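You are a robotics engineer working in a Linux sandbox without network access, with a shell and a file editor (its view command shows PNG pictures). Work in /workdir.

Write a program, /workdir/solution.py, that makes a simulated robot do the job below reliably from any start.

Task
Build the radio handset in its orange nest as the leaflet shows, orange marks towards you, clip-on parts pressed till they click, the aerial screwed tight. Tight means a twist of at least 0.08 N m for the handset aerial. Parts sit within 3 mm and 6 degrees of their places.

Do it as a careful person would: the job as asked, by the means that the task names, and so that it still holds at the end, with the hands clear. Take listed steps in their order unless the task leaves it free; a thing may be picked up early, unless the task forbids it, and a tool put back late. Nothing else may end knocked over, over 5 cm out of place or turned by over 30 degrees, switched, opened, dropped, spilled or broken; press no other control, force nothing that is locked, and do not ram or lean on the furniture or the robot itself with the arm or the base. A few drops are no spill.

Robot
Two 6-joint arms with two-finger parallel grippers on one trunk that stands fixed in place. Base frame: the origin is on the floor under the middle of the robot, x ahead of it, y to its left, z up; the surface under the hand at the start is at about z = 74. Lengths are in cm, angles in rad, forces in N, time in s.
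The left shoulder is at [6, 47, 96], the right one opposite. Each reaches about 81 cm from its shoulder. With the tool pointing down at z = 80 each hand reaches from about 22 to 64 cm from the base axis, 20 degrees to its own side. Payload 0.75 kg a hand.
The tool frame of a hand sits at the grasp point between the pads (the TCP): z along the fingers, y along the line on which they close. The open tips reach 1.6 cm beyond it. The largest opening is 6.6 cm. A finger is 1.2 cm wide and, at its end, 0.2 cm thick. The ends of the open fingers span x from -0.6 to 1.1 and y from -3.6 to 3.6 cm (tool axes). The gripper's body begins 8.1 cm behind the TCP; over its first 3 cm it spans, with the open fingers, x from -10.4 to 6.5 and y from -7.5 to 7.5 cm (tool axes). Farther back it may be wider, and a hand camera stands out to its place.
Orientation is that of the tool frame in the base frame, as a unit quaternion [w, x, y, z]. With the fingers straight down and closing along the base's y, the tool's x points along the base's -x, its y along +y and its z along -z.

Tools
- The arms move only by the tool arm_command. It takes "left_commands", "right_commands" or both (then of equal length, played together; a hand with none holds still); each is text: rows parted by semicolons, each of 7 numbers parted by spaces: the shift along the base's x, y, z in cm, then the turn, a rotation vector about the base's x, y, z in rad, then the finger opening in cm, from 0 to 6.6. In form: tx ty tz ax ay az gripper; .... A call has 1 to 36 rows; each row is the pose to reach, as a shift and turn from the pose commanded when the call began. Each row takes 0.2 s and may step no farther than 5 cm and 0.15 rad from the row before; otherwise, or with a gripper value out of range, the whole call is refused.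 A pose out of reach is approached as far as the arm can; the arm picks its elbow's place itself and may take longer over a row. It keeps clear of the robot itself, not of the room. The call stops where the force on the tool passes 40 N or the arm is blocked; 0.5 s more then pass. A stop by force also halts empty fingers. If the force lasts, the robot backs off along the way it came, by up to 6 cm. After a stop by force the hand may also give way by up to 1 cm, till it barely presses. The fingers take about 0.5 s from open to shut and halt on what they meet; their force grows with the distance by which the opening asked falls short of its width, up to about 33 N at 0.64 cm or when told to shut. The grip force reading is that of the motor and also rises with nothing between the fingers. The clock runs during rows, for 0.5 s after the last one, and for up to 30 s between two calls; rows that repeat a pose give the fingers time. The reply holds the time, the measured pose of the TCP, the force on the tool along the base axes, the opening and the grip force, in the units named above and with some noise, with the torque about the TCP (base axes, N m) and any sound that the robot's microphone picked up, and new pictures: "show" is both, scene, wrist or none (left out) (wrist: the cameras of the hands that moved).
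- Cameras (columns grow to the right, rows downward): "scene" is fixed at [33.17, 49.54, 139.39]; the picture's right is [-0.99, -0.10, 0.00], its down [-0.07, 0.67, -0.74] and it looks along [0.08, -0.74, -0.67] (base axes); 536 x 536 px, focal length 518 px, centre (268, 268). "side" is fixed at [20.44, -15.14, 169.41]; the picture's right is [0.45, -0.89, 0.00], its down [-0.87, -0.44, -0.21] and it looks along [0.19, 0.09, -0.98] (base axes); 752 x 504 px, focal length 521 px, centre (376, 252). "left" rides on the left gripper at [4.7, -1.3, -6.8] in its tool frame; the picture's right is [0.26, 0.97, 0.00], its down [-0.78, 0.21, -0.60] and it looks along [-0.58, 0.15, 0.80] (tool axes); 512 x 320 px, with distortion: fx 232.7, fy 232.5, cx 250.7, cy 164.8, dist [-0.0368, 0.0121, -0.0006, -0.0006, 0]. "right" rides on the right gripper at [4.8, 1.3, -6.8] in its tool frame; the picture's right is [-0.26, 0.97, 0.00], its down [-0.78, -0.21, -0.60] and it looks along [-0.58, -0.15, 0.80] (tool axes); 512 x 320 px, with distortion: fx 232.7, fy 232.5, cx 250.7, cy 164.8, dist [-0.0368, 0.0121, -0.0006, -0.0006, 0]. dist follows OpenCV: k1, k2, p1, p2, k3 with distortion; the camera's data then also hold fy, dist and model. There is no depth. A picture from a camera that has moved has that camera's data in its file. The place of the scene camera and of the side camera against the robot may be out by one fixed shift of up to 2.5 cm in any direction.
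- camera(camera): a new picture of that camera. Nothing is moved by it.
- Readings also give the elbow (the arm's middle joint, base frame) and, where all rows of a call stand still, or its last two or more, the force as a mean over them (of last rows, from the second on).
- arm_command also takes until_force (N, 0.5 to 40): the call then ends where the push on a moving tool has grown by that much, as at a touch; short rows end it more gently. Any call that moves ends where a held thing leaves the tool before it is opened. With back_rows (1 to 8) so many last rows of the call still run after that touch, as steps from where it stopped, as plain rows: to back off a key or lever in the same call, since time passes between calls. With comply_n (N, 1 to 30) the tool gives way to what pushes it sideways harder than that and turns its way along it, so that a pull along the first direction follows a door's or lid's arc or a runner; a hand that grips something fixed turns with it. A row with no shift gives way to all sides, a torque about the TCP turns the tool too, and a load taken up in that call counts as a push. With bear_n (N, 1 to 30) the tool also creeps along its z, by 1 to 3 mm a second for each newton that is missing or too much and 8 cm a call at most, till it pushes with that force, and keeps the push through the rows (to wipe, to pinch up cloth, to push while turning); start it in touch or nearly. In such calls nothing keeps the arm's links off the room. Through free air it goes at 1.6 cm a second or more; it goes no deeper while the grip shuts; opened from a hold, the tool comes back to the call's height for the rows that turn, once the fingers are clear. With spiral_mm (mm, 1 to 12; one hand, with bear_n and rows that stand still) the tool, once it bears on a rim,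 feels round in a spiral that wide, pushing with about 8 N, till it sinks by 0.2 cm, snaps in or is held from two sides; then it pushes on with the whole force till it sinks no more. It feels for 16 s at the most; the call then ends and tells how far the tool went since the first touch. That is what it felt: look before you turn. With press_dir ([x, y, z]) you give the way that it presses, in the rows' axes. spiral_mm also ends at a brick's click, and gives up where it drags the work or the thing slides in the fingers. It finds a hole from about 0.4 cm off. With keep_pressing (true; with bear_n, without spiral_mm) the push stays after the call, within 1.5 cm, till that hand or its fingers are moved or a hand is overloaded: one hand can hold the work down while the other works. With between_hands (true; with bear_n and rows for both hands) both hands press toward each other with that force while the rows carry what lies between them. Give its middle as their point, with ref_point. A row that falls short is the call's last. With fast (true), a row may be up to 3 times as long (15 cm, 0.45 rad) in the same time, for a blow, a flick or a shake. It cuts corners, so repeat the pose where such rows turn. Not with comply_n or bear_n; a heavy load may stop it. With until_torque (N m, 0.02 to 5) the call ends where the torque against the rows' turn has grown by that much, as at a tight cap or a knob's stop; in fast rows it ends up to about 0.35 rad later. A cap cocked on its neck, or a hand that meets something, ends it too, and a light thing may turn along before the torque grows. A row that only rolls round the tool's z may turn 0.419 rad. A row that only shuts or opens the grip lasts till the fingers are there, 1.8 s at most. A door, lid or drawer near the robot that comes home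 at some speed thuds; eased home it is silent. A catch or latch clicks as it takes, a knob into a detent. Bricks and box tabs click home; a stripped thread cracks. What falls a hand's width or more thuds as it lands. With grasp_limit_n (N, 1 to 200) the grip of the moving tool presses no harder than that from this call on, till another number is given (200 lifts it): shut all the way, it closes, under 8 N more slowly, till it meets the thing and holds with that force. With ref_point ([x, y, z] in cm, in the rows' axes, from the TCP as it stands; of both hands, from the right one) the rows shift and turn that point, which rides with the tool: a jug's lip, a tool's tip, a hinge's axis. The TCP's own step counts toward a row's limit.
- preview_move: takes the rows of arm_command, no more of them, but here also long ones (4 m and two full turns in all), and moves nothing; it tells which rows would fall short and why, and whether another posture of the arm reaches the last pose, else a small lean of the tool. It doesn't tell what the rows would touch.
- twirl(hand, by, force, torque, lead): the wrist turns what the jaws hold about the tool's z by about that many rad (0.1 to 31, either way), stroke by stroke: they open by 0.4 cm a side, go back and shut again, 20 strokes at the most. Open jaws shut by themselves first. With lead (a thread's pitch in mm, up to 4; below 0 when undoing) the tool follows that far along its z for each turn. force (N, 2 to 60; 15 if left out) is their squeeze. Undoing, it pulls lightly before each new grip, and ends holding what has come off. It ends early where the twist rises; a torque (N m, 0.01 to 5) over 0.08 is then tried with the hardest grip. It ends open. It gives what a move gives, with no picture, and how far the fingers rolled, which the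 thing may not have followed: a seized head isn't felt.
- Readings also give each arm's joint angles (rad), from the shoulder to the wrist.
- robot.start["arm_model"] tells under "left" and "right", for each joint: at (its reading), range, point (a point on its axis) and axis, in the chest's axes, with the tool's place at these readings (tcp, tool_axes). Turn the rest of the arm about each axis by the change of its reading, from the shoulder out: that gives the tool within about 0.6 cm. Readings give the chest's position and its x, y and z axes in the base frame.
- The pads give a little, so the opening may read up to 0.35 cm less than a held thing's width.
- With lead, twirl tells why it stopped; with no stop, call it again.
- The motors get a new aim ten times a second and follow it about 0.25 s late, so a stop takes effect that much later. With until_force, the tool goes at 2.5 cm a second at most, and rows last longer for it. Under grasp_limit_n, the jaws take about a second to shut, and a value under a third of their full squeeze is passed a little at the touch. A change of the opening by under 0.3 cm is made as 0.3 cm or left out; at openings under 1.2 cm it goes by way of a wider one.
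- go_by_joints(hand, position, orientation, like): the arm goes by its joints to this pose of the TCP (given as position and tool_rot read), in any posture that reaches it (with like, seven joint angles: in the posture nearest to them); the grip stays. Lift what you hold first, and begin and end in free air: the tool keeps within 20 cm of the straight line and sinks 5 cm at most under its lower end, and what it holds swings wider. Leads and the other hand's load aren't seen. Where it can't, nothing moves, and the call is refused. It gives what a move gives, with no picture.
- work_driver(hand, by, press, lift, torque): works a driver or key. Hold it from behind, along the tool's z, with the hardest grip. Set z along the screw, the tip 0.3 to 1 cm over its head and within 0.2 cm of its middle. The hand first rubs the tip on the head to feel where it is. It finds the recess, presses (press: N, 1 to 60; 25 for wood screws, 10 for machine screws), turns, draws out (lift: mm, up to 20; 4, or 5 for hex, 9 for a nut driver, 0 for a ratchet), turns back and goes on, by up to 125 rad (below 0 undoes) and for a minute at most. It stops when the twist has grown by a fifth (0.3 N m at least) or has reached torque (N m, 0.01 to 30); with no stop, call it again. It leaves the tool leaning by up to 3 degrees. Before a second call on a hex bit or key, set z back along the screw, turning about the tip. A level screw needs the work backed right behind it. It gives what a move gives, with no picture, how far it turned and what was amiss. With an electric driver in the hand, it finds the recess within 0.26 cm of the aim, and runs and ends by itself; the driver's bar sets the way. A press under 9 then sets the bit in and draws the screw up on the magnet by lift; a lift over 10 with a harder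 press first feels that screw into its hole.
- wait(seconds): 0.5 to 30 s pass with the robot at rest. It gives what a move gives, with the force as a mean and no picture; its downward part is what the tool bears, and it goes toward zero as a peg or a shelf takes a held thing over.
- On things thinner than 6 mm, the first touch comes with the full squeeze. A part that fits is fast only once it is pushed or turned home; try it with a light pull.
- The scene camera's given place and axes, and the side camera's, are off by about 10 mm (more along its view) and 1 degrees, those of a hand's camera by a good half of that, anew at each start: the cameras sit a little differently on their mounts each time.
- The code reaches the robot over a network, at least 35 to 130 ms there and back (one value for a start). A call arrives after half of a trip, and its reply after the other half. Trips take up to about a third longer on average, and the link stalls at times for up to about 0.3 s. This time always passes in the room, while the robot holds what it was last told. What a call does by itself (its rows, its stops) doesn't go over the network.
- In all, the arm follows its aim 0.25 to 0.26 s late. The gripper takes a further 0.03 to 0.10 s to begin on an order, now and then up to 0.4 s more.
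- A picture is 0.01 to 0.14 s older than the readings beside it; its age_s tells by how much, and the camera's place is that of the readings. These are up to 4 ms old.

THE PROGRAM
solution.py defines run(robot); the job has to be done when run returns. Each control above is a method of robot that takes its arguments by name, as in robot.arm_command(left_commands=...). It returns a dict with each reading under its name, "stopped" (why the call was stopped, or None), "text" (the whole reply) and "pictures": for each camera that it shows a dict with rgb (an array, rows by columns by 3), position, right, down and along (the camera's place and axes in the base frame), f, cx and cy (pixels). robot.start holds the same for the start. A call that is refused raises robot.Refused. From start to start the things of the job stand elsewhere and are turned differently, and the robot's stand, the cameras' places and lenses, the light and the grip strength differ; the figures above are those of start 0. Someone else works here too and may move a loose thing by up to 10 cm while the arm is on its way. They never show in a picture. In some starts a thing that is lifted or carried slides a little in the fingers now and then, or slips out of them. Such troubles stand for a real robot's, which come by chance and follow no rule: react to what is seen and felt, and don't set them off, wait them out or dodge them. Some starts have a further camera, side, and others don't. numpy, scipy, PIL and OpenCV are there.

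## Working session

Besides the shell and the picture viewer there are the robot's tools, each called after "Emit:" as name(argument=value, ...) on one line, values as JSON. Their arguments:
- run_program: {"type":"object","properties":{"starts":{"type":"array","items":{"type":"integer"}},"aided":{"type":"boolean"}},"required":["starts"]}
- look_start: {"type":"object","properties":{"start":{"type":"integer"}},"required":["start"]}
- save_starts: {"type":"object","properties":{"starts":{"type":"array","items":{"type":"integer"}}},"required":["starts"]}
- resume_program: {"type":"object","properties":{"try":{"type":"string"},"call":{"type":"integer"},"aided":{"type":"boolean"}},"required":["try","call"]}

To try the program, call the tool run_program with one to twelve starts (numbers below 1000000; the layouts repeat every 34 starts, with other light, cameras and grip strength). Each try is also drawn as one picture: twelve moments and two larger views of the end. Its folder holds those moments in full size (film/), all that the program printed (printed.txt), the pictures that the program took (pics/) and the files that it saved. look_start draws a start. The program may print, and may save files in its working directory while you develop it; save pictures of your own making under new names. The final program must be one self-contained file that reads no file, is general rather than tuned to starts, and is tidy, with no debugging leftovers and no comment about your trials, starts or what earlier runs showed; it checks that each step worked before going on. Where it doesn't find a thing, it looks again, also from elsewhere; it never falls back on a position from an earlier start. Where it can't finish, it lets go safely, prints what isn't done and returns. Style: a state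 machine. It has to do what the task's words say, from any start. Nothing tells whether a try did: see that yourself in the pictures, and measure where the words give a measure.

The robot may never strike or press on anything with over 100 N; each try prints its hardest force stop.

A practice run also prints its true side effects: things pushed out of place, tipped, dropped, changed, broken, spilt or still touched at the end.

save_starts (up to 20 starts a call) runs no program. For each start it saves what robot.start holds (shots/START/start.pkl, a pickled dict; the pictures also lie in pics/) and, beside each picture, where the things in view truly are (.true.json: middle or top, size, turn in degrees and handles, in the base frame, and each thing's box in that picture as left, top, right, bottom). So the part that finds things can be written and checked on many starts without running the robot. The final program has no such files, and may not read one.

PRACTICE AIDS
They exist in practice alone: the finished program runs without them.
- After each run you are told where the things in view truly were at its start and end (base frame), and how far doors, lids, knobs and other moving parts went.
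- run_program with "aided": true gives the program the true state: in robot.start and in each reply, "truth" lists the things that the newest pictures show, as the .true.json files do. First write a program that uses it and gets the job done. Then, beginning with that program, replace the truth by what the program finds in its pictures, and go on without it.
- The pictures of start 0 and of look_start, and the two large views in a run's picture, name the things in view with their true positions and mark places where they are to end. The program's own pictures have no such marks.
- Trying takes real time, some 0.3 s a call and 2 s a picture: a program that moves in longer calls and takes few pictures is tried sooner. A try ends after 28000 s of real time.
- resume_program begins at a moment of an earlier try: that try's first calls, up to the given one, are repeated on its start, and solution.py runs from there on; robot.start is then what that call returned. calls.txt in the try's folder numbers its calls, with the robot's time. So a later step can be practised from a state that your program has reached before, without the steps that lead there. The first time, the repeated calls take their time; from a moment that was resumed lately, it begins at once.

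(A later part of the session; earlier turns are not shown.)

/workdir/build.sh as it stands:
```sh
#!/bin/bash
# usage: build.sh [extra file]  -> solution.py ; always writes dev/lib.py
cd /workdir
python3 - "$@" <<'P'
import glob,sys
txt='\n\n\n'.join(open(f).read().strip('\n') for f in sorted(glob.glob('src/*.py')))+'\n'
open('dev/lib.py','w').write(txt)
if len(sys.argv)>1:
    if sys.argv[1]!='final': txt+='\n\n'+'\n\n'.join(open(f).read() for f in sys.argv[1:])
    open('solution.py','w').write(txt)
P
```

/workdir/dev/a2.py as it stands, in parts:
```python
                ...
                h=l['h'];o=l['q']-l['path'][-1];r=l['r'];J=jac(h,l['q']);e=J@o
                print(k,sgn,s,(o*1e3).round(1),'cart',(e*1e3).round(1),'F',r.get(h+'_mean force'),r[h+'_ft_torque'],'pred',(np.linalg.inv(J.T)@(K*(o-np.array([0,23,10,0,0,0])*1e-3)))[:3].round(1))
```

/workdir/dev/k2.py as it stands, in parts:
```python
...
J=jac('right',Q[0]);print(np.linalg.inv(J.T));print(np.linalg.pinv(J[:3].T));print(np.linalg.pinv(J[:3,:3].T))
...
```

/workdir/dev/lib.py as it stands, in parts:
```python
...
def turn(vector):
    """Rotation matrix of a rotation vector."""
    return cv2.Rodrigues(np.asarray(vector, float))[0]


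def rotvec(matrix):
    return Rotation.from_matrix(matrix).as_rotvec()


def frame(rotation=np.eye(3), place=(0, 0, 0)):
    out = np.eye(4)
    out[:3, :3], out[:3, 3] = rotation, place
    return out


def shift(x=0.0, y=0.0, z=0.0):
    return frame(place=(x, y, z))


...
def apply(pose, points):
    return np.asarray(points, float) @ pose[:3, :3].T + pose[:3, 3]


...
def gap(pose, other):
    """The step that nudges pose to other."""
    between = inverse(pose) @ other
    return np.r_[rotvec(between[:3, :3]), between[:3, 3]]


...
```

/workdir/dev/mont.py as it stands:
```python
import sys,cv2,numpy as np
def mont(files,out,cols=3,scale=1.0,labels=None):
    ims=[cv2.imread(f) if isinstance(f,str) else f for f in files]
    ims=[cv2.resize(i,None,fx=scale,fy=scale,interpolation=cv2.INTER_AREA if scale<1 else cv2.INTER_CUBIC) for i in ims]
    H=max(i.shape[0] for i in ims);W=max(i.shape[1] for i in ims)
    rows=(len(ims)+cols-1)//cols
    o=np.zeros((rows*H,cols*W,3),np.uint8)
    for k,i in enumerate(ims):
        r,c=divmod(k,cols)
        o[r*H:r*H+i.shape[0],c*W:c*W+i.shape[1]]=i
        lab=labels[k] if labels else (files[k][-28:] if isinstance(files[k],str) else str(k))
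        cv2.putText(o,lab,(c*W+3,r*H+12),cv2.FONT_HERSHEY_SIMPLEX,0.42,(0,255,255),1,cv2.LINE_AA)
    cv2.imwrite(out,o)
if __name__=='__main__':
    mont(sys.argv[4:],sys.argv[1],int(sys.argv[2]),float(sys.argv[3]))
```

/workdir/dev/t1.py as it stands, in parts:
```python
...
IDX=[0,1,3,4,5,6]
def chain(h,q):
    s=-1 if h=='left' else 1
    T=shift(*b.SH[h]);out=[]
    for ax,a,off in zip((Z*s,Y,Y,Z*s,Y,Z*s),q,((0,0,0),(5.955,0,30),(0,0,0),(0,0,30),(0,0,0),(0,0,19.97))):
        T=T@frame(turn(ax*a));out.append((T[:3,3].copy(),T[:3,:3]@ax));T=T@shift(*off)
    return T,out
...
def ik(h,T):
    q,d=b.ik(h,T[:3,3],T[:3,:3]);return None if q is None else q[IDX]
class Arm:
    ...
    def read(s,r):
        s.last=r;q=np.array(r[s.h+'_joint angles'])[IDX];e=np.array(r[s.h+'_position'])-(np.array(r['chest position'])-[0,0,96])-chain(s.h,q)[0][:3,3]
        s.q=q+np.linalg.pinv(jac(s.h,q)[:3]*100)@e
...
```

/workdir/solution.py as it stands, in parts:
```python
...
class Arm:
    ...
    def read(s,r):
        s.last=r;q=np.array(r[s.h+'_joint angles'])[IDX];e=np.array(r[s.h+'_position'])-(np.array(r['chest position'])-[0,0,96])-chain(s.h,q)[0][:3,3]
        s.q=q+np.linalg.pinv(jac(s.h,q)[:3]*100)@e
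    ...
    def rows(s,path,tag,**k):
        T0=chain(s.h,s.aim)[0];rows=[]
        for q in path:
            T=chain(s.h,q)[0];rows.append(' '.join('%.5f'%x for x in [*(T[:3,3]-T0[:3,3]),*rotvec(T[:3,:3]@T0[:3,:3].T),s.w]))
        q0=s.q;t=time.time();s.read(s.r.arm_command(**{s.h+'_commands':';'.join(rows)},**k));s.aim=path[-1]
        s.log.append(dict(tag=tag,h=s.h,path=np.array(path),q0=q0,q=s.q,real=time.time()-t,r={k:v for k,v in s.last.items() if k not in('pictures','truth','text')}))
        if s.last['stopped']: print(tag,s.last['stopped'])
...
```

```bash
cd /workdir/dev; cat > a3.py <<'E'
from viz import *
from t1 import *
l,m=pickle.load(open('../runs/007_start21/log.pkl','rb'))
for i,(p,R,r) in enumerate(m[:79]):
    qc=b.ik('right',p,R)[0][IDX];a=Arm(None,'right',[]);a.read(r);T=chain('right',a.q)[0]
    print(i,p,((T[:3,3]-p)*10).round(1),(rotvec(T[:3,:3]@R.T)*1e3).round(0),((a.q-qc)*1e3).round(1),r['right_wrist_force'])
E
python3 a3.py
```

```text
0 [42. -8. 86.] [ -5.   -6.  -10.4] [-23.  23.  12.] [ -2.2   9.8  17.1   1.2   7.5 -13.7] [-7.3, -8.7, 1.0]
1 [42. -8. 86.] [ -4.3  -5.1 -10.6] [-21.  22.   9.] [ -1.9  12.1  13.8   1.3   5.7 -10.7] [-7.5, -8.2, 1.3]
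2 [42. -8. 86.] [ -4.1  -4.9 -10.5] [-20.  21.   9.] [ -1.8  12.3  13.2   1.4   5.2 -10.7] [-6.6, -7.2, 0.9]
3 [42. -8. 86.] [ -3.9  -4.7 -10.4] [-20.  21.   9.] [ -1.8  12.8  11.9   1.3   5.5 -10.7] [-5.3, -6.8, 1.8]
4 [42.2 -8.  86. ] [ -5.4  -4.  -10.5] [-19.  20.   9.] [ 1.2 10.  17.3  1.4  1.  -8.5] [-8.6, -7.8, 0.4]
5 [42.4 -8.  86. ] [ -6.5  -3.2 -10.7] [-19.  20.   9.] [ 3.8  9.6 18.8  1.3 -0.3 -6.4] [-9.3, -8.2, 0.7]
6 [42.6 -8.  86. ] [-6.6 -2.8 -9.6] [-18.  20.   8.] [ 4.4  8.4 17.   1.2  2.3 -4.2] [-9.3, -7.8, 0.6]
7 [42.8 -8.  86. ] [-6.7 -2.5 -9.6] [-18.  20.   7.] [ 4.9  8.8 16.1  1.1  2.8 -2.1] [-9.8, -8.4, 1.6]
8 [43. -8. 86.] [-6.3 -3.3 -9.6] [-18.  21.   3.] [ 3.2  7.8 17.9  1.3  2.3 -0. ] [-9.9, -8.2, -0.5]
9 [43.2 -8.  86. ] [ -6.7  -2.8 -10. ] [-19.  22.   3.] [ 4.3  9.1 16.9  1.4  2.9  1. ] [-9.7, -7.7, 0.5]
10 [43. -8. 86.] [ -4.5  -2.7 -10.3] [-19.  22.   3.] [ 1.5 15.6  6.1  1.4  8.  -1. ] [-3.3, -2.8, 1.4]
11 [42.8 -8.  86. ] [ -1.8  -2.4 -10.8] [-16.  19.   2.] [-1.5 20.5 -0.8  1.3  5.5 -3.1] [4.4, 4.2, 0.6]
12 [42.6 -8.  86. ] [ -1.4  -4.  -13.6] [-21.  23.   1.] [-4.3 25.6 -0.3  1.3  6.4 -5.2] [5.3, 5.2, 0.0]
13 [42.4 -8.  86. ] [ -0.5  -4.8 -15.8] [-22.  25.   1.] [-6.5 30.5 -1.5  1.5  5.3 -7.4] [8.7, 6.9, -1.0]
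14 [42.2 -8.  86. ] [ -0.3  -5.7 -17.7] [-26.  27.   2.] [-8.  34.6 -2.3  1.2  6.9 -9.5] [9.7, 8.6, -1.0]
15 [42. -8. 86.] [ -0.6  -5.5 -19.5] [-28.  29.   4.] [ -7.4  38.7  -3.3   1.5   6.4 -10.7] [10.8, 9.1, -2.8]
16 [41.8 -8.  86. ] [ -0.7  -5.3 -19.7] [-28.  29.   4.] [ -6.9  39.2  -3.3   1.2   5.8 -10.9] [9.7, 8.5, -2.4]
17 [41.6 -8.  86. ] [ -0.6  -5.4 -18.7] [-27.  29.   4.] [ -7.3  37.5  -3.7   1.5   7.5 -11.1] [10.9, 8.4, -2.8]
18 [41.4 -8.  86. ] [ -1.3  -5.5 -18.7] [-28.  29.   4.] [ -6.5  36.2  -1.2   1.7   7.  -10.4] [9.5, 9.2, -2.5]
19 [41.2 -8.  86. ] [ -0.9  -5.5 -18.8] [-29.  30.   4.] [ -7.   37.8  -3.7   1.2   8.8 -10.7] [9.9, 8.9, -2.7]
20 [41. -8. 86.] [ -1.4  -5.  -18.5] [-28.  29.   4.] [-5.7 36.6 -2.2  1.7  7.1 -9. ] [10.1, 9.3, -3.2]
21 [40.8 -8.  86. ] [ -1.   -5.5 -19.6] [-27.  28.   3.] [ -6.8  37.5   0.3   1.7   2.9 -10.3] [10.3, 8.3, -3.5]
22 [41. -8. 86.] [ -3.4  -5.3 -19.5] [-28.  29.   4.] [-3.  33.   7.9  1.3  0.4 -8. ] [1.7, 2.0, -2.7]
23 [41.2 -8.  86. ] [ -6.1  -5.7 -19.1] [-30.  31.   5.] [ 0.1 27.4 16.3  1.3  0.8 -5.7] [-2.6, -3.2, -4.3]
24 [41.4 -8.  86. ] [ -7.3  -4.6 -17.3] [-29.  30.   4.] [ 3.1 23.2 17.5  1.3  1.4 -1.4] [-4.5, -3.6, -1.6]
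25 [41.6 -8.  86. ] [ -7.5  -3.7 -15. ] [-25.  28.   3.] [ 4.6 18.5 17.9  1.4  0.9  0.9] [-7.0, -5.1, -0.7]
26 [41.8 -8.  86. ] [ -7.1  -3.2 -12.4] [-22.  25.   3.] [ 4.7 14.  16.8  1.2  2.2  1.1] [-7.9, -6.0, 0.5]
27 [42. -8. 86.] [ -6.5  -2.7 -10.5] [-19.  21.   4.] [ 4.6 10.8 15.9  1.1  1.5  0.3] [-9.5, -7.6, 0.4]
28 [42. -8. 86.] [ -6.1  -2.6 -10.3] [-19.  20.   4.] [ 4.2 11.2 14.5  1.   1.8  0.3] [-8.7, -6.9, 1.2]
29 [42.  -7.8 86. ] [ -5.2  -4.  -10.5] [-18.  20.   4.] [ 0.9 10.  17.4  1.6  0.2 -3.4] [-9.5, -8.3, 0.1]
30 [42.  -7.6 86. ] [ -4.4  -4.7 -10.6] [-18.  20.   5.] [-1.3 10.3 17.3  2.6  0.2 -7.1] [-9.1, -8.8, 1.0]
31 [42.  -7.4 86. ] [ -3.3  -5.9 -10.6] [-17.  20.   5.] [ -4.6   9.9  18.    3.2   0.3 -10.8] [-8.3, -9.6, 0.5]
32 [42.  -7.2 86. ] [ -2.6  -6.5 -10.4] [-18.  19.   2.] [-6.   9.4 18.   2.4  0.4 -9.4] [-8.9, -10.0, -0.1]
33 [42. -7. 86.] [ -2.1  -6.7 -10.6] [-17.  20.   3.] [ -7.2  10.3  17.    3.4   0.7 -11.1] [-7.9, -9.7, 1.1]
34 [42.  -6.8 86. ] [ -3.1  -6.4 -10.7] [-19.  20.   4.] [-5.   9.2 19.1  1.8  0.3 -9.7] [-8.1, -8.5, 1.4]
35 [42. -7. 86.] [ -3.1  -4.3 -10.7] [-19.  19.   4.] [-2.1 14.2 10.   1.1  3.7 -6.1] [-3.1, -3.7, 0.7]
36 [42.  -7.2 86. ] [ -3.1  -2.3 -10.7] [-19.  19.   4.] [ 0.7 19.1  1.2  0.4  7.2 -2.4] [1.4, 1.9, 1.2]
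37 [42.  -7.4 86. ] [ -4.   -1.2 -12.9] [-21.  21.   3.] [ 3.7 24.2 -0.4 -0.4  5.6  1.2] [5.9, 6.2, 0.3]
38 [42.  -7.6 86. ] [ -4.7  -0.2 -14.5] [-23.  23.   5.] [ 6.2 29.2 -4.  -1.3  7.   2.9] [6.7, 7.9, -0.9]
39 [42.  -7.8 86. ] [ -5.1  -1.1 -17. ] [-27.  26.   6.] [ 5.6 33.1 -2.4 -1.8  7.   1.6] [9.1, 8.7, -2.0]
40 [42. -8. 86.] [ -5.8  -1.2 -18.9] [-29.  30.   4.] [ 6.1 36.5 -1.8 -0.7  6.8  3.3] [9.7, 10.4, -2.3]
41 [42.  -8.2 86. ] [ -5.7  -1.  -18.5] [-29.  29.   6.] [ 6.4 36.  -2.1 -1.3  6.5  2. ] [9.8, 10.3, -3.5]
42 [42.  -8.4 86. ] [ -5.   -1.2 -18.6] [-28.  30.   3.] [ 4.8 37.7 -4.5 -0.3  8.   2.8] [10.7, 10.8, -2.2]
43 [42.  -8.6 86. ] [ -5.6  -1.3 -18.7] [-30.  30.   5.] [ 5.8 36.8 -2.5 -1.3  7.7  2.5] [9.0, 11.2, -2.2]
44 [42.  -8.8 86. ] [ -5.   -1.6 -18.4] [-30.  30.   5.] [ 4.6 37.2 -4.1 -1.4  9.1  1.3] [9.5, 11.0, -2.9]
45 [42. -9. 86.] [ -5.4  -1.5 -18.2] [-29.  30.   5.] [ 5.1 35.8 -1.9 -0.8  7.6  1.1] [9.3, 8.7, -1.9]
46 [42.  -9.2 86. ] [ -4.8  -1.6 -19.1] [-29.  31.   3.] [ 4.  38.5 -3.5 -0.5  6.9  1.9] [8.8, 9.0, -2.7]
47 [42. -9. 86.] [ -4.9  -3.7 -18.9] [-29.  31.   4.] [ 1.1 33.3  5.2  0.2  3.9 -1.9] [5.7, 5.7, -3.3]
48 [42.  -8.8 86. ] [ -5.   -5.8 -18.8] [-29.  32.   4.] [-1.9 28.8 12.7  1.   2.3 -5.7] [0.8, -0.8, -2.9]
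49 [42.  -8.6 86. ] [ -4.2  -6.8 -17.2] [-27.  30.   4.] [-4.6 24.4 15.   1.9  2.3 -9.5] [-3.2, -4.2, -1.9]
50 [42.  -8.4 86. ] [ -3.6  -6.9 -15.2] [-24.  27.   4.] [ -5.7  19.8  16.4   2.6   1.3 -10.2] [-5.6, -5.6, -1.0]
51 [42.  -8.2 86. ] [ -3.   -6.3 -12.6] [-20.  23.   3.] [ -5.6  15.2  15.5   2.7   1.1 -10. ] [-7.1, -7.3, -0.3]
52 [42. -8. 86.] [ -2.8  -6.1 -10.5] [-17.  21.   4.] [ -5.8  10.9  16.    3.3   1.6 -10.7] [-8.4, -9.8, 0.6]
53 [42. -8. 86.] [ -2.6  -5.7 -10.1] [-17.  20.   2.] [-5.5 11.  14.4  3.4  1.8 -8.7] [-8.2, -8.5, 0.9]
54 [42.  -8.  86.2] [ -3.1  -6.  -12.3] [-19.  23.   3.] [-5.4 14.4 15.9  4.   0.7 -9.6] [-6.6, -7.6, -0.4]
55 [42.  -8.  86.4] [ -3.4  -6.  -13.9] [-22.  24.   5.] [ -4.6  17.6  15.5   2.7   0.7 -10.6] [-6.3, -6.9, 0.3]
56 [42.  -8.  86.6] [ -3.8  -6.4 -15.8] [-23.  26.   5.] [ -4.7  20.   17.9   3.1  -1.2 -11.5] [-4.4, -6.6, -2.1]
57 [42.  -8.  86.8] [ -3.3  -6.1 -15.7] [-24.  27.   5.] [ -5.   22.4  13.1   2.8   2.6 -10.5] [-4.4, -5.6, -1.4]
58 [42. -8. 87.] [ -3.7  -6.4 -17.7] [-26.  29.   5.] [ -4.9  24.7  15.8   3.3  -0.2 -11.4] [-2.5, -2.6, -3.5]
59 [42.  -8.  87.2] [ -4.3  -6.8 -19.2] [-30.  32.   6.] [ -4.3  27.7  15.4   2.    2.8 -10.3] [-3.4, -3.0, -4.2]
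60 [42. -8. 87.] [ -4.   -6.2 -16.9] [-28.  30.   6.] [-3.8 24.7 12.8  1.5  4.8 -9.4] [0.2, -0.8, -1.8]
61 [42.  -8.  86.8] [ -3.5  -5.8 -14.7] [-26.  28.   5.] [-3.9 22.1  9.7  1.1  7.5 -8.5] [-1.5, -1.8, -0.8]
62 [42.  -8.  86.6] [ -2.4  -5.2 -12.6] [-23.  23.   4.] [-4.3 19.7  6.8  0.5  7.  -7.5] [1.2, -0.3, 0.3]
63 [42.  -8.  86.4] [ -1.5  -4.4 -10.4] [-18.  18.   3.] [-4.2 16.7  4.8  0.1  5.5 -6.6] [0.2, 0.4, 2.1]
64 [42.  -8.  86.2] [-0.6 -3.5 -8.4] [-14.  14.   2.] [-4.  14.2  2.6 -0.3  3.6 -5.6] [2.1, 2.2, 2.4]
65 [42. -8. 86.] [-0.4 -3.4 -7. ] [-14.  13.   2.] [-4.  12.8  0.3 -0.8  6.8 -4.7] [-1.9, -1.4, 2.8]
66 [42.  -8.  85.8] [-0.4 -3.6 -6.1] [-13.  11.   1.] [-4.1  9.8  2.6 -1.3  5.3 -3.7] [1.9, 1.8, 2.2]
67 [42.  -8.  85.6] [-0.2 -3.1 -5.3] [-12.  10.   1.] [-3.6  9.5  0.4 -1.6  6.3 -2.8] [1.1, 0.8, 2.2]
68 [42.  -8.  85.4] [-0.1 -2.9 -4.8] [-10.  11.  -1.] [-4.   9.1 -0.5 -0.1  6.9 -1.8] [1.4, 0.9, 3.3]
69 [42.  -8.  85.2] [-0.  -2.7 -4.9] [-10.  10.  -2.] [-3.7  9.6 -1.  -0.6  6.3 -0.9] [0.8, 1.4, 3.0]
70 [42. -8. 85.] [ 0.3 -2.5 -5.1] [-10.  10.  -2.] [-3.7 10.9 -2.8 -1.   6.4  0.1] [1.3, 0.9, 2.6]
71 [42.  -8.  84.8] [ 0.2 -2.8 -5.9] [-12.  11.  -3.] [-3.8 12.1 -2.3 -1.6  6.2  1. ] [0.6, 0.3, 3.3]
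72 [42. -8. 85.] [-0.  -2.9 -8.1] [-12.  13.  -4.] [-4.3 15.4 -0.2  0.8  2.2  0.1] [0.3, 0.2, 2.0]
73 [42.  -8.  85.2] [ -0.7  -3.3 -10.3] [-14.  16.  -3.] [-4.  18.5  1.8  1.3  1.3 -0.9] [1.8, 1.7, 0.6]
74 [42.  -8.  85.4] [ -1.6  -3.9 -12.3] [-17.  20.  -3.] [-3.8 21.   4.1  1.9  1.6 -1.8] [1.4, 1.9, -0.3]
75 [42.  -8.  85.6] [ -2.4  -4.5 -14.5] [-20.  24.  -2.] [-3.7 23.7  6.7  2.3  1.1 -2.8] [2.4, 1.3, -0.8]
76 [42.  -8.  85.8] [ -3.2  -4.8 -16.3] [-23.  27.  -1.] [-3.3 26.2  8.5  3.   1.  -3.7] [0.0, -1.1, -1.4]
77 [42. -8. 86.] [ -4.   -5.6 -18.4] [-26.  31.  -0.] [-3.5 28.7 11.1  3.4  1.3 -4.7] [-0.5, 0.2, -2.2]
78 [42. -8. 86.] [ -3.8  -5.4 -17.9] [-25.  30.  -0.] [-3.5 28.1 10.6  3.4  1.2 -4.7] [0.5, 1.4, -3.3]
```

```bash
cd /workdir
cat > src/40_arm.py <<'E'
# ---------------------------------------------------------------- the arms

SIDES = {'left': 1, 'right': -1}
UPPER_ARM, FOREARM, HAND = np.array([5.955, 0, 30.0]), 30.0, 19.97
CRANK = np.arctan2(UPPER_ARM[0], UPPER_ARM[2])
LOWEST = np.array([-2.9, -1.7, CRANK + 0.27, -2.9, 0.25, -2.93])
HIGHEST = np.array([2.9, 1.15, 2.9, 2.9, 2.08, 2.93])
DOWN = np.diag([-1.0, 1.0, -1.0])
WIDEST = 6.6

# The joints are springs (N m per rad) that sag under the arm's weight and stick within a band (rad).
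STIFFNESS = np.array([50.0, 137.0, 114.0, 35.0, 30.0, 16.0])
SAG_BY_TOOL = np.array([0, 0.15, 0.10, 0.35, 0.35, 0]) * 1e-3
SAG_BY_WRIST = np.array([0, 0.26, 0.23, 0, 0, 0]) * 1e-3
BAND = np.array([4.3, 2.5, 8.0, 1.5, 1.5, 3.5]) * 1e-3
BAND_BY_SAG = np.array([0, 0.5, 0, 0, 0, 0])


class Setback(Exception):
    """A step did not work out; the message says how."""


def spins(axis, angles):
    """Rotations about the y (1) or z (2) axis."""
    out = np.zeros(np.shape(angles) + (3, 3))
    a, b = (axis + 1) % 3, (axis + 2) % 3
    out[..., axis, axis] = 1
    out[..., a, a] = out[..., b, b] = np.cos(angles)
    out[..., b, a] = np.sin(angles)
    out[..., a, b] = -out[..., b, a]
    return out


class Linkage:
    """The geometry of one arm: waist, shoulder, elbow, forearm roll, wrist pitch, wrist roll."""

    def __init__(self, side, chest):
        self.shoulder = np.asarray(chest, float) + [6.0, 47.0 * SIDES[side], 0]
        self.signs = np.where([1, 0, 0, 1, 0, 1], -SIDES[side], 1)

    def chain(self, joints):
        """The tool's pose, and a point on and the direction of each joint's axis."""
        rotation, place, points, axes = np.eye(3), self.shoulder, [], []
        links = (0 * Z, UPPER_ARM, 0 * Z, FOREARM * Z, 0 * Z, HAND * Z)
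        for axis, sign, angle, link in zip((2, 1, 1, 2, 1, 2), self.signs, joints, links):
            rotation = rotation @ spins(axis, sign * angle)
            points.append(place)
            axes.append(sign * rotation[:, axis])
            place = place + rotation @ link
        return frame(rotation, place), np.array(points), np.array(axes)

    def tool(self, joints):
        return self.chain(joints)[0]

    def jacobian(self, joints, point=None):
        """How the tool turns, and how a point on it shifts, for each joint (base axes)."""
        tool, points, axes = self.chain(joints)
        return np.c_[axes, np.cross(axes, (tool[:3, 3] if point is None else point) - points)].T

    def solve(self, poses):
        """Joint angles for one tool pose or many; out of reach, the elbow comes out straight."""
        wrist = poses[..., :3, 3] - HAND * poses[..., :3, 2] - self.shoulder
        upper = np.linalg.norm(UPPER_ARM)
        bend = np.arccos(np.clip(((wrist ** 2).sum(axis=-1) - upper ** 2 - FOREARM ** 2) / (2 * upper * FOREARM), -1, 1))
        waist = np.arctan2(wrist[..., 1], wrist[..., 0])
        lean = (np.arctan2(np.hypot(wrist[..., 0], wrist[..., 1]), wrist[..., 2])
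                - np.arctan2(FOREARM * np.sin(bend), upper + FOREARM * np.cos(bend)))
        rest = np.swapaxes(spins(2, waist) @ spins(1, lean + bend), -1, -2) @ poses[..., :3, :3]
        return self.signs * np.stack([waist, lean - CRANK, bend + CRANK, np.arctan2(rest[..., 1, 2], rest[..., 0, 2]),
                                      np.arccos(np.clip(rest[..., 2, 2], -1, 1)),
                                      np.arctan2(rest[..., 2, 1], -rest[..., 2, 0])], -1)

    def sag(self, joints):
        tool, points, axes = self.chain(joints)
        return (SAG_BY_TOOL * np.cross(tool[:3, 3] - points, axes)[:, 2]
                + SAG_BY_WRIST * np.cross(points[4] - points, axes)[:, 2])


class Arm:
    """Moves one arm in the joint angles that its motors read, making up for sag and friction."""

    def __init__(self, robot, side):
        self.robot, self.side = robot, side
        self.linkage = Linkage(side, robot.start['chest position'])
        self.bias, self.lean = np.zeros(6), np.zeros(6)
        self.aim, self.opening = None, WIDEST
        self.sounds = []
        self.read(robot.start)

    def read(self, reply):
        self.reply = reply
        joints = np.delete(reply[self.side + '_joint angles'], 2)
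        missing = reply[self.side + '_position'] - self.linkage.tool(joints)[:3, 3]
        self.joints = joints + np.linalg.pinv(self.linkage.jacobian(joints)[3:]) @ missing
        self.width = reply[self.side + '_width']
        self.force = np.array(reply.get(self.side + '_mean force', reply[self.side + '_wrist_force']), float)
        if reply.get('sound'):
            self.sounds.append(str(reply['sound']))

    def regain(self):
        """Makes the commanded pose known again; for free air only."""
        aim = np.clip(self.joints - self.linkage.sag(self.joints), LOWEST - 0.1, HIGHEST + 0.1)
        pose = self.linkage.tool(aim)
        self.read(self.robot.go_by_joints(hand=self.side, position=pose[:3, 3].tolist(),
                                          orientation=np.roll(Rotation.from_matrix(pose[:3, :3]).as_quat(), 1).tolist(),
                                          like=np.insert(aim, 2, 0).tolist()))
        self.aim, self.bias, self.lean = aim, np.zeros(6), np.zeros(6)

    def aim_for(self, joints, lean):
        sag = self.linkage.sag(joints)
        return joints - sag - self.bias + lean * (BAND + BAND_BY_SAG * np.abs(sag))

    def send(self, aims, openings=None, **options):
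        """Commands these joint angles, a row each, or more rows where the step is too long for one."""
        rows, before = [], self.aim
        for aim, opening in zip(aims, np.broadcast_to(self.opening if openings is None else openings, len(aims))):
            step = np.linalg.norm(gap(self.linkage.tool(before), self.linkage.tool(aim)).reshape(2, 3), axis=1)
            count = int(max(step / [0.145, 4.8])) + 1
            rows += [(before + (aim - before) * k / count, opening) for k in range(1, count + 1)]
            before = aim
        while rows:
            now, rows = rows[:36], rows[36:]
            origin = self.linkage.tool(self.aim)
            poses = [self.linkage.tool(aim) for aim, _ in now]
            text = ';'.join(' '.join(f'{number:.5f}' for number in (*(pose - origin)[:3, 3],
                                                                    *rotvec(pose[:3, :3] @ origin[:3, :3].T), opening))
                            for pose, (_, opening) in zip(poses, now))
            self.read(self.robot.arm_command(**{self.side + '_commands': text}, **({} if rows else options)))
            self.aim, self.opening = now[-1]
            if self.reply['stopped']:
                self.aim = self.joints - self.linkage.sag(self.joints)
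                raise Setback(f'the {self.side} arm was stopped: {self.reply["stopped"]}')

    def follow(self, path, openings=None, **options):
        """Goes through these joint angles, leaning on each joint the way that it has to go."""
        aims, before = [], self.joints
        for joints in path:
            self.lean = np.clip(self.lean + (joints - before) / 0.001, -1, 1)
            aims.append(self.aim_for(joints, self.lean))
            before = joints
        self.send(aims, openings, **options)

    def give(self, joints, force, point=None, torque=(0, 0, 0)):
        """By how much the joints yield when the tool pushes with this force at a point."""
        return self.linkage.jacobian(joints, point).T @ np.r_[torque, np.asarray(force) / 100] / STIFFNESS
E
./build.sh
cat > dev/t2.py <<'E'
import sys,time,pickle; sys.path.insert(0,'/workdir/dev')
from lib import *
def run(robot):
    log=[];rng=np.random.default_rng(0);t0=time.time()
    a=Arm(robot,'left');a.regain();L=a.linkage
    def rec(tag,**k): log.append(dict(tag=tag,aim=a.aim,q=a.joints,bias=a.bias.copy(),F=a.force,r={k:v for k,v in a.reply.items() if k not in('pictures','truth')},**k))
    def go(q,n):
        s=np.linspace(0,1,n+1)[1:];s=s*s*(3-2*s);a.follow(a.joints+s[:,None]*(q-a.joints))
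    a.opening=0
    for k,R in enumerate((turn([-.45,.2,0])@turn([0,0,.5])@DOWN,turn([.1,-.5,0])@turn([0,0,-1.0])@DOWN)):
        T=frame(R,np.array([31,19,74])-1.6*R[:,2]);up=lambda z:L.solve(shift(z=z)@T)
        go(up(10),10);go(up(3),4);rec(('hover',k),goal=up(3))
        for i in range(4):
            goal=L.solve(shift(*rng.normal(0,.15,3))@shift(z=3)@T)
            for j in range(3):
                a.follow([goal]);rec(('fine',k,i,j),goal=goal);a.bias=a.bias+.5*(a.joints-goal)
        go(up(-2),5);rec(('touch',k))
        q=a.joints;tip=apply(L.tool(q),[.3,0,1.6])
        try:
            for F in ((0,0,-5),(0,0,-12),(0,0,-20),(0,0,-28),(6,0,-20),(-6,0,-20),(0,6,-20),(0,-6,-20),(0,0,-20),(0,0,-10),(0,0,-3)):
                aim=a.aim_for(q,0)+a.give(q,F,tip);a.send([(aim+a.aim)/2,aim,aim,aim,aim]);rec(('press',k,F),tip=tip)
        except Setback as e: print(e)
        go(up(6),4);rec(('up',k),goal=up(6))
    pickle.dump(log,open('log.pkl','wb'));print('T',time.time()-t0)
E
cp dev/t2.py solution.py
```

```text
(no output)
```

Emit:
run_program(starts=[1], aided=true)

```text
start 1: the program crashed; ended at 16 s after 16 calls; force stops 1, the hardest at 54 N; side effects: none; picture: runs/009_start1/film.png
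truly, at the start (base frame, cm): handset case middle [34.2, 0.8, 74.8], turned -108.0 degrees; nine-volt battery middle [45.4, -33.3, 74.8], turned -144.0 degrees; circuit board middle [45.5, 15.8, 74.8], turned -108.0 degrees; radio crystal middle [38.5, -17.0, 74.4], turned 138.0 degrees; green power button middle [36.5, -12.7, 74.6], turned 180.0 degrees; blue stick unit middle [30.4, -29.2, 75.3], turned -85.0 degrees; yellow stick unit middle [37.0, -29.4, 75.3], turned -155.0 degrees; handset cover middle [58.0, -9.1, 76.0], turned -88.0 degrees; handset aerial middle [51.0, -24.9, 78.5], turned -107.0 degrees; red lamp lens middle [57.2, 3.9, 74.7], turned -132.0 degrees; blue thumb cap middle [56.2, -20.5, 74.7], turned 14.0 degrees; yellow thumb cap middle [52.5, -11.4, 74.7], turned -165.0 degrees; new white gear middle [40.2, 30.5, 75.1], turned -90.0 degrees; green gear middle [47.2, 40.9, 76.2], turned -90.0 degrees; handset leaflet middle [76.8, -6.6, 87.3], turned -98.0 degrees
truly, at the end (base frame, cm): handset case middle [34.2, 0.8, 74.8], turned -108.0 degrees; nine-volt battery middle [45.4, -33.3, 74.8], turned -144.0 degrees; circuit board middle [45.5, 15.8, 74.8], turned -108.0 degrees; radio crystal middle [38.5, -17.0, 74.4], turned 138.0 degrees; green power button middle [36.5, -12.7, 74.6], turned 180.0 degrees; blue stick unit middle [30.4, -29.2, 75.3], turned -85.0 degrees; yellow stick unit middle [37.0, -29.4, 75.3], turned -155.0 degrees; handset cover middle [58.0, -9.1, 76.0], turned -88.0 degrees; handset aerial middle [51.0, -24.9, 78.5], turned -107.0 degrees; red lamp lens middle [57.2, 3.9, 74.7], turned -132.0 degrees; blue thumb cap middle [56.2, -20.5, 74.7], turned 14.0 degrees; yellow thumb cap middle [52.5, -11.4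, 74.7], turned -165.0 degrees; new white gear middle [40.2, 30.5, 75.1], turned -90.0 degrees; green gear middle [47.2, 40.9, 76.2], turned -90.0 degrees; orange gear middle [47.2, 44.2, 75.9], turned -90.0 degrees; blue gear middle [47.2, 47.0, 76.8], turned -90.0 degrees
Traceback (most recent call last):
  File "solution.py", line 17, in run
    go(up(-2),5);rec(('touch',k))
    ~~^^^^^^^^^^
  File "solution.py", line 8, in go
    s=np.linspace(0,1,n+1)[1:];s=s*s*(3-2*s);a.follow(a.joints+s[:,None]*(q-a.joints))
                                             ~~~~~~~~^^^^^^^^^^^^^^^^^^^^^^^^^^^^^^^^^
  File "/workdir/dev/lib.py", line 533, in follow
    self.send(aims, openings, **options)
    ~~~~~~~~~^^^^^^^^^^^^^^^^^^^^^^^^^^^
  File "/workdir/dev/lib.py", line 524, in send
    raise Setback(f'the {self.side} arm was stopped: {self.reply["stopped"]}')
lib.Setback: the left arm was stopped: stopped in row 5 (left hand): the force on the tool passed its limit at 54 N (the readings are from after the stop); the commanded pose is now the measured one
```

```bash
cd /workdir; sed -i 's/go(up(-2),5)/a.follow([up(z) for z in np.arange(2.7,-2.5,-.3)])/' dev/t2.py; sed -i 's/a.send(\[(aim+a.aim)\/2,aim,aim,aim,aim\])/a.send([a.aim+(aim-a.aim)*f for f in(.25,.5,.75,1,1,1,1)])/' dev/t2.py; sed -i 's/self.aim = self.joints - self.linkage.sag(self.joints)/self.aim = self.joints/' src/40_arm.py; ./build.sh; cp dev/t2.py solution.py
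```

```text
(no output)
```

Emit:
run_program(starts=[1], aided=true)

```text
start 1: the program crashed; ended at 17 s after 16 calls; force stops 1, the hardest at 46 N; side effects: none; picture: runs/010_start1/film.png
truly, at the start (base frame, cm): handset case middle [34.2, 0.8, 74.8], turned -108.0 degrees; nine-volt battery middle [45.4, -33.3, 74.8], turned -144.0 degrees; circuit board middle [45.5, 15.8, 74.8], turned -108.0 degrees; radio crystal middle [38.5, -17.0, 74.4], turned 138.0 degrees; green power button middle [36.5, -12.7, 74.6], turned 180.0 degrees; blue stick unit middle [30.4, -29.2, 75.3], turned -85.0 degrees; yellow stick unit middle [37.0, -29.4, 75.3], turned -155.0 degrees; handset cover middle [58.0, -9.1, 76.0], turned -88.0 degrees; handset aerial middle [51.0, -24.9, 78.5], turned -107.0 degrees; red lamp lens middle [57.2, 3.9, 74.7], turned -132.0 degrees; blue thumb cap middle [56.2, -20.5, 74.7], turned 14.0 degrees; yellow thumb cap middle [52.5, -11.4, 74.7], turned -165.0 degrees; new white gear middle [40.2, 30.5, 75.1], turned -90.0 degrees; green gear middle [47.2, 40.9, 76.2], turned -90.0 degrees; handset leaflet middle [76.8, -6.6, 87.3], turned -98.0 degrees
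truly, at the end (base frame, cm): handset case middle [34.2, 0.8, 74.8], turned -108.0 degrees; nine-volt battery middle [45.4, -33.3, 74.8], turned -144.0 degrees; circuit board middle [45.5, 15.8, 74.8], turned -108.0 degrees; radio crystal middle [38.5, -17.0, 74.4], turned 138.0 degrees; green power button middle [36.5, -12.7, 74.6], turned 180.0 degrees; blue stick unit middle [30.4, -29.2, 75.3], turned -85.0 degrees; yellow stick unit middle [37.0, -29.4, 75.3], turned -155.0 degrees; handset cover middle [58.0, -9.1, 76.0], turned -88.0 degrees; handset aerial middle [51.0, -24.9, 78.5], turned -107.0 degrees; red lamp lens middle [57.2, 3.9, 74.7], turned -132.0 degrees; blue thumb cap middle [56.2, -20.5, 74.7], turned 14.0 degrees; yellow thumb cap middle [52.5, -11.4, 74.7], turned -165.0 degrees; new white gear middle [40.2, 30.5, 75.1], turned -90.0 degrees; green gear middle [47.2, 40.9, 76.2], turned -90.0 degrees; orange gear middle [47.2, 44.2, 75.9], turned -90.0 degrees; blue gear middle [47.2, 47.0, 76.8], turned -90.0 degrees
Traceback (most recent call last):
  File "solution.py", line 17, in run
    a.follow([up(z) for z in np.arange(2.7,-2.5,-.3)]);rec(('touch',k))
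    ~~~~~~~~^^^^^^^^^^^^^^^^^^^^^^^^^^^^^^^^^^^^^^^^^^
  File "/workdir/dev/lib.py", line 533, in follow
    self.send(aims, openings, **options)
    ~~~~~~~~~^^^^^^^^^^^^^^^^^^^^^^^^^^^
  File "/workdir/dev/lib.py", line 524, in send
    raise Setback(f'the {self.side} arm was stopped: {self.reply["stopped"]}')
lib.Setback: the left arm was stopped: stopped in row 15 (left hand): the force on the tool passed its limit at 46 N (the readings are from after the stop); the commanded pose is now the measured one
```

```bash
cd /workdir; cat > dev/t2.py <<'E'
import sys,time,pickle; sys.path.insert(0,'/workdir/dev')
from lib import *
np.set_printoptions(precision=2,suppress=True,linewidth=160)
def run(robot):
    log=[];rng=np.random.default_rng(0);t0=time.time()
    a=Arm(robot,'left');a.regain();L=a.linkage
    def rec(tag,**k): log.append(dict(tag=tag,aim=a.aim,q=a.joints,bias=a.bias.copy(),F=a.force,r={k:v for k,v in a.reply.items() if k not in('pictures','truth')},**k));pickle.dump(log,open('log.pkl','wb'))
    def go(q,n):
        s=np.linspace(0,1,n+1)[1:];s=s*s*(3-2*s);a.follow(a.joints+s[:,None]*(q-a.joints))
    a.opening=0
    R=turn([-.45,.2,0])@turn([0,0,.5])@DOWN
    T=frame(R,np.array([31,19,74])-1.6*R[:,2]);up=lambda z:L.solve(shift(z=z)@T)
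    go(up(10),10);go(up(2.5),4)
    for z in np.arange(2,-7,-.4):
        try: a.follow([up(z+.2),up(z)])
        except Setback as e: print(e)
        rec(z);print(round(z,1),(L.tool(a.joints)-T)[:3,3],a.force,(a.joints-a.aim)*1e3)
    go(up(6),8)
E
cp dev/t2.py solution.py
```

```text
(no output)
```

Emit:
run_program(starts=[1])

```text
start 1: the program ran to its end; ended at 30 s after 27 calls; force stops 15, the hardest at 59 N; side effects: none; picture: runs/011_start1/film.png
truly, at the start (base frame, cm): handset case middle [34.2, 0.8, 74.8], turned -108.0 degrees; nine-volt battery middle [45.4, -33.3, 74.8], turned -144.0 degrees; circuit board middle [45.5, 15.8, 74.8], turned -108.0 degrees; radio crystal middle [38.5, -17.0, 74.4], turned 138.0 degrees; green power button middle [36.5, -12.7, 74.6], turned 180.0 degrees; blue stick unit middle [30.4, -29.2, 75.3], turned -85.0 degrees; yellow stick unit middle [37.0, -29.4, 75.3], turned -155.0 degrees; handset cover middle [58.0, -9.1, 76.0], turned -88.0 degrees; handset aerial middle [51.0, -24.9, 78.5], turned -107.0 degrees; red lamp lens middle [57.2, 3.9, 74.7], turned -132.0 degrees; blue thumb cap middle [56.2, -20.5, 74.7], turned 14.0 degrees; yellow thumb cap middle [52.5, -11.4, 74.7], turned -165.0 degrees; new white gear middle [40.2, 30.5, 75.1], turned -90.0 degrees; green gear middle [47.2, 40.9, 76.2], turned -90.0 degrees; handset leaflet middle [76.8, -6.6, 87.3], turned -98.0 degrees
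truly, at the end (base frame, cm): handset case middle [34.2, 0.8, 74.8], turned -108.0 degrees; nine-volt battery middle [45.4, -33.3, 74.8], turned -144.0 degrees; circuit board middle [45.5, 15.8, 74.8], turned -108.0 degrees; radio crystal middle [38.5, -17.0, 74.4], turned 138.0 degrees; green power button middle [36.5, -12.7, 74.6], turned 180.0 degrees; blue stick unit middle [30.4, -29.2, 75.3], turned -85.0 degrees; yellow stick unit middle [37.0, -29.4, 75.3], turned -155.0 degrees; handset cover middle [58.0, -9.1, 76.0], turned -88.0 degrees; handset aerial middle [51.0, -24.9, 78.5], turned -107.0 degrees; red lamp lens middle [57.2, 3.9, 74.7], turned -132.0 degrees; blue thumb cap middle [56.2, -20.5, 74.7], turned 14.0 degrees; yellow thumb cap middle [52.5, -11.4, 74.7], turned -165.0 degrees; new white gear middle [40.2, 30.5, 75.1], turned -90.0 degrees; green gear middle [47.2, 40.9, 76.2], turned -90.0 degrees; orange gear middle [47.2, 44.2, 75.9], turned -90.0 degrees; red thumb nut middle [47.2, 47.0, 80.3], turned -90.0 degrees
.1 2.1 3.6] [0. 0. 0. 0. 0. 0.]
the left arm was stopped: stopped in row 2 (left hand): the force on the tool passed its limit at 46 N (the readings are from after the stop); the commanded pose is now the measured one
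-3.2 [ 0.57 -0.54  0.21] [-0.5  2.2  4.6] [0. 0. 0. 0. 0. 0.]
the left arm was stopped: stopped in row 2 (left hand): the force on the tool passed its limit at 46 N (the readings are from after the stop); the commanded pose is now the measured one
-3.6 [ 0.58 -0.54  0.22] [0.3 1.9 3.2] [0. 0. 0. 0. 0. 0.]
the left arm was stopped: stopped in row 2 (left hand): the force on the tool passed its limit at 47 N (the readings are from after the stop); the commanded pose is now the measured one
-4.0 [ 0.59 -0.55  0.21] [-1.3  2.   3.2] [0. 0. 0. 0. 0. 0.]
the left arm was stopped: stopped in row 2 (left hand): the force on the tool passed its limit at 46 N (the readings are from after the stop); the commanded pose is now the measured one
-4.4 [ 0.6  -0.54  0.21] [0.  1.7 3.2] [0. 0. 0. 0. 0. 0.]
the left arm was stopped: stopped in row 2 (left hand): the force on the tool passed its limit at 48 N (the readings are from after the stop); the commanded pose is now the measured one
-4.8 [ 0.66 -0.54  0.21] [ 0.2  0.8 -0.7] [0. 0. 0. 0. 0. 0.]
the left arm was stopped: stopped in row 3 (left hand): the force on the tool passed its limit at 46 N (the readings are from after the stop); the commanded pose is now the measured one
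-5.2 [ 0.69 -0.55  0.2 ] [-0.3  1.5  2.7] [0. 0. 0. 0. 0. 0.]
the left arm was stopped: stopped in row 3 (left hand): the force on the tool passed its limit at 46 N (the readings are from after the stop); the commanded pose is now the measured one
-5.6 [ 0.7  -0.56  0.2 ] [0.2 1.8 3. ] [0. 0. 0. 0. 0. 0.]
the left arm was stopped: stopped in row 3 (left hand): the force on the tool passed its limit at 47 N (the readings are from after the stop); the commanded pose is now the measured one
-6.0 [ 0.72 -0.56  0.21] [-0.2  2.1  3.4] [0. 0. 0. 0. 0. 0.]
the left arm was stopped: stopped in row 3 (left hand): the force on the tool passed its limit at 58 N (the readings are from after the stop); the commanded pose is now the measured one
-6.4 [ 0.76 -0.58  0.2 ] [0.3 2.2 4.2] [0. 0. 0. 0. 0. 0.]
the left arm was stopped: stopped in row 3 (left hand): the force on the tool passed its limit at 46 N (the readings are from after the stop); the commanded pose is now the measured one
-6.8 [ 0.76 -0.58  0.2 ] [-0.9  2.2  3. ] [0. 0. 0. 0. 0. 0.]
```

View /workdir/runs/010_start1/film.png

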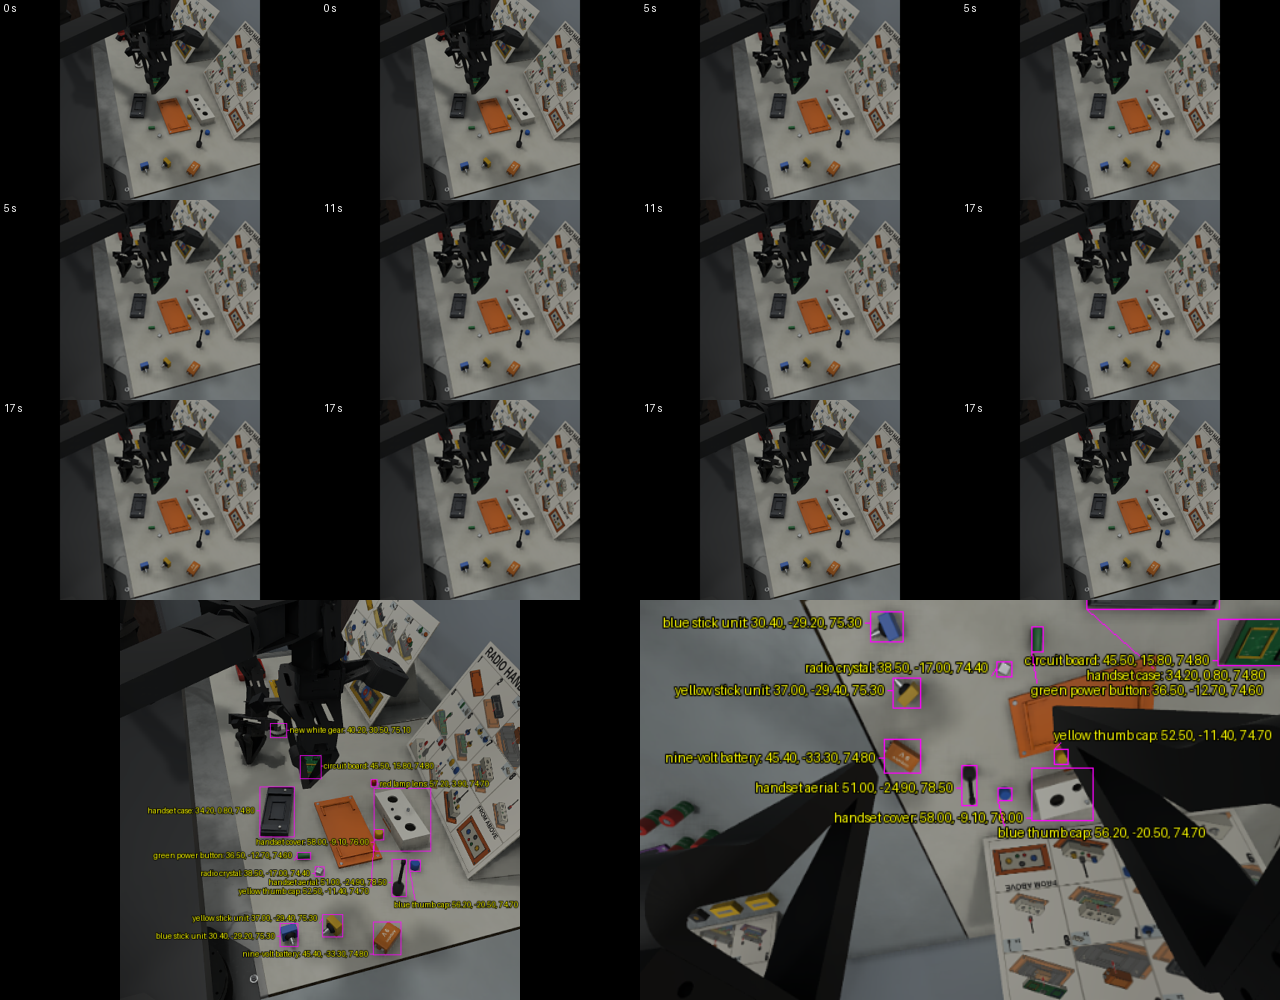

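```bash
cd /workdir; grep -v stopped runs/011_start1/printed.txt | head -14; grep stopped runs/011_start1/printed.txt | head -3
```

```text
2.0 [-0.13 -0.    1.99] [-5.6  3.3  3.4] [ 4.71  4.6  15.92  0.66  1.7   3.55]
1.6 [-0.11  0.04  1.61] [-6.2  2.8  4.3] [ 3.33  3.95 16.15  0.19  2.46  3.22]
1.2 [-0.03  0.02  1.24] [-4.2  3.6  4.7] [-1.45  3.56 15.15  1.37  1.35  5.01]
0.8 [-0.09 -0.02  0.78] [-4.8  3.9  4.3] [-5.44  6.54 13.72  3.49  4.1  -2.08]
0.4 [-0.09  0.02  0.42] [-5.4  3.6  4.4] [-5.71  4.64 14.48  0.36  4.08  0.95]
0.0 [-0.05 -0.03  0.19] [-6.8  6.4 11.1] [-6.26  1.02 12.88 -1.91  8.62 -1.92]
-0.4 [-0.04 -0.03  0.18] [-8.5 10.7 21. ] [ -7.21 -10.24  13.82 -11.47  16.33  10.32]
-0.8 [-0.02 -0.02  0.17] [-9.3 14.9 31.5] [-10.25 -20.77  15.31 -16.02  25.75   8.64]
-1.2 [ 0.18 -0.32  0.32] [ 1.4 -2.5  0.4] [0. 0. 0. 0. 0. 0.]
-1.6 [ 0.28 -0.27  0.21] [-0.4  2.   3.8] [0. 0. 0. 0. 0. 0.]
-2.0 [ 0.31 -0.3   0.23] [-0.4  1.3  1.7] [0. 0. 0. 0. 0. 0.]
-2.4 [ 0.58 -0.61  0.32] [ 3.4 -3.1  0.3] [0. 0. 0. 0. 0. 0.]
-2.8 [ 0.56 -0.54  0.21] [0.1 2.1 3.6] [0. 0. 0. 0. 0. 0.]
-3.2 [ 0.57 -0.54  0.21] [-0.5  2.2  4.6] [0. 0. 0. 0. 0. 0.]
the left arm was stopped: stopped in row 2 (left hand): the force on the tool passed its limit at 44 N (the readings are from after the stop); the commanded pose is now the measured one
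the left arm was stopped: stopped in row 2 (left hand): the force on the tool passed its limit at 40 N (the readings are from after the stop); the commanded pose is now the measured one
the left arm was stopped: stopped in row 2 (left hand): the force on the tool passed its limit at 59 N (the readings are from after the stop); the commanded pose is now the measured one
```

```bash
cd /workdir/dev; python3 -c "
from viz import *
L=pickle.load(open('../runs/011_start1/log.pkl','rb'));K=Linkage('left',[0,0,96])
for l in L[3:8]:
    T=K.tool(l['q']);J=K.jacobian(l['q'],apply(T,[.3,0,1.6]));print(l['q'].round(2),(J[3:].T@l['F']/100),(l['q']-l['aim'])*1e3,l['r']['left_ft_torque'], 10*(K.tool(l['aim'])-T)[:3,3])
print(J); print(L[6]['r']['text'])
"
```

```text
[0.57 0.49 2.12 0.89 0.66 0.32] [ 0.389 -0.249  2.038 -0.385  1.154 -0.013] [-5.436  6.544 13.725  3.49   4.103 -2.077] [0.06, 0.12, 0.02] [ 5.268 -4.819  4.329]
[0.57 0.5  2.12 0.9  0.65 0.31] [ 0.63  -0.188  2.197 -0.368  1.284 -0.013] [-5.705  4.64  14.478  0.364  4.076  0.949] [0.03, 0.1, 0.01] [ 5.265 -5.215  3.874]
[0.57 0.51 2.12 0.9  0.65 0.29] [ 0.333 -2.003  2.335 -0.404  1.908 -0.016] [-6.262  1.023 12.88  -1.912  8.62  -1.917] [0.06, 0.02, 0.06] [ 4.861 -4.71   2.12 ]
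[0.57 0.51 2.12 0.91 0.65 0.29] [-0.251 -4.752  2.426 -0.457  2.762 -0.021] [ -7.206 -10.244  13.816 -11.471  16.333  10.316] [0.12, -0.01, 0.06] [ 4.757 -4.704 -1.833]
[0.56 0.51 2.12 0.91 0.65 0.27] [-1.067 -7.89   2.058 -0.439  3.486 -0.022] [-10.248 -20.772  15.31  -16.018  25.754   8.641] [0.27, 0.0, 0.04] [ 4.552 -4.799 -5.785]
[[ -0.      0.535   0.535  -0.415  -0.256   0.199]
 [ -0.      0.845   0.845   0.262   0.885   0.441]
 [ -1.      0.      0.      0.871  -0.388   0.875]
 [-28.15  -18.336 -37.947   3.474 -20.346   0.15 ]
 [-24.728  11.597  24.    -11.743  -3.034  -0.244]
 [  0.    -35.946 -16.021   5.187   6.494   0.089]]
t: 11.7
left_position: [31.27, 19.66, 75.59]
left_tool_rot: [-0.154, -0.237, 0.939, -0.194]
left_wrist_force: [-8.5, 10.7, 21.0]
left_ft_torque: [0.12, -0.01, 0.06]
left_width: 0.0
left_gripper_force: 24.0
left_joint angles: [0.567, 0.511, 0.0, 2.115, 0.906, 0.648, 0.288]
left_elbow: [22.8, 36.29, 119.2]
right_position: [35.3, -22.28, 104.96]
right_tool_rot: [-0.009, -0.001, 1.0, -0.006]
right_wrist_force: [-0.5, -1.1, -1.0]
right_ft_torque: [0.01, -0.08, -0.03]
right_width: 6.6
right_gripper_force: 0.0
right_joint angles: [0.7, 0.096, 0.0, 1.489, 0.002, 1.581, 0.696]
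right_elbow: [12.68, -41.29, 125.29]
left joints allow a turn about the tool's z of: [3.316, -2.793]
chest position: [-0.04, 0.01, 95.99]
chest axes: [[1.0, 0.0, 0.0003], [0.0, 1.0, -0.0001], [-0.0003, 0.0001, 1.0]]
```

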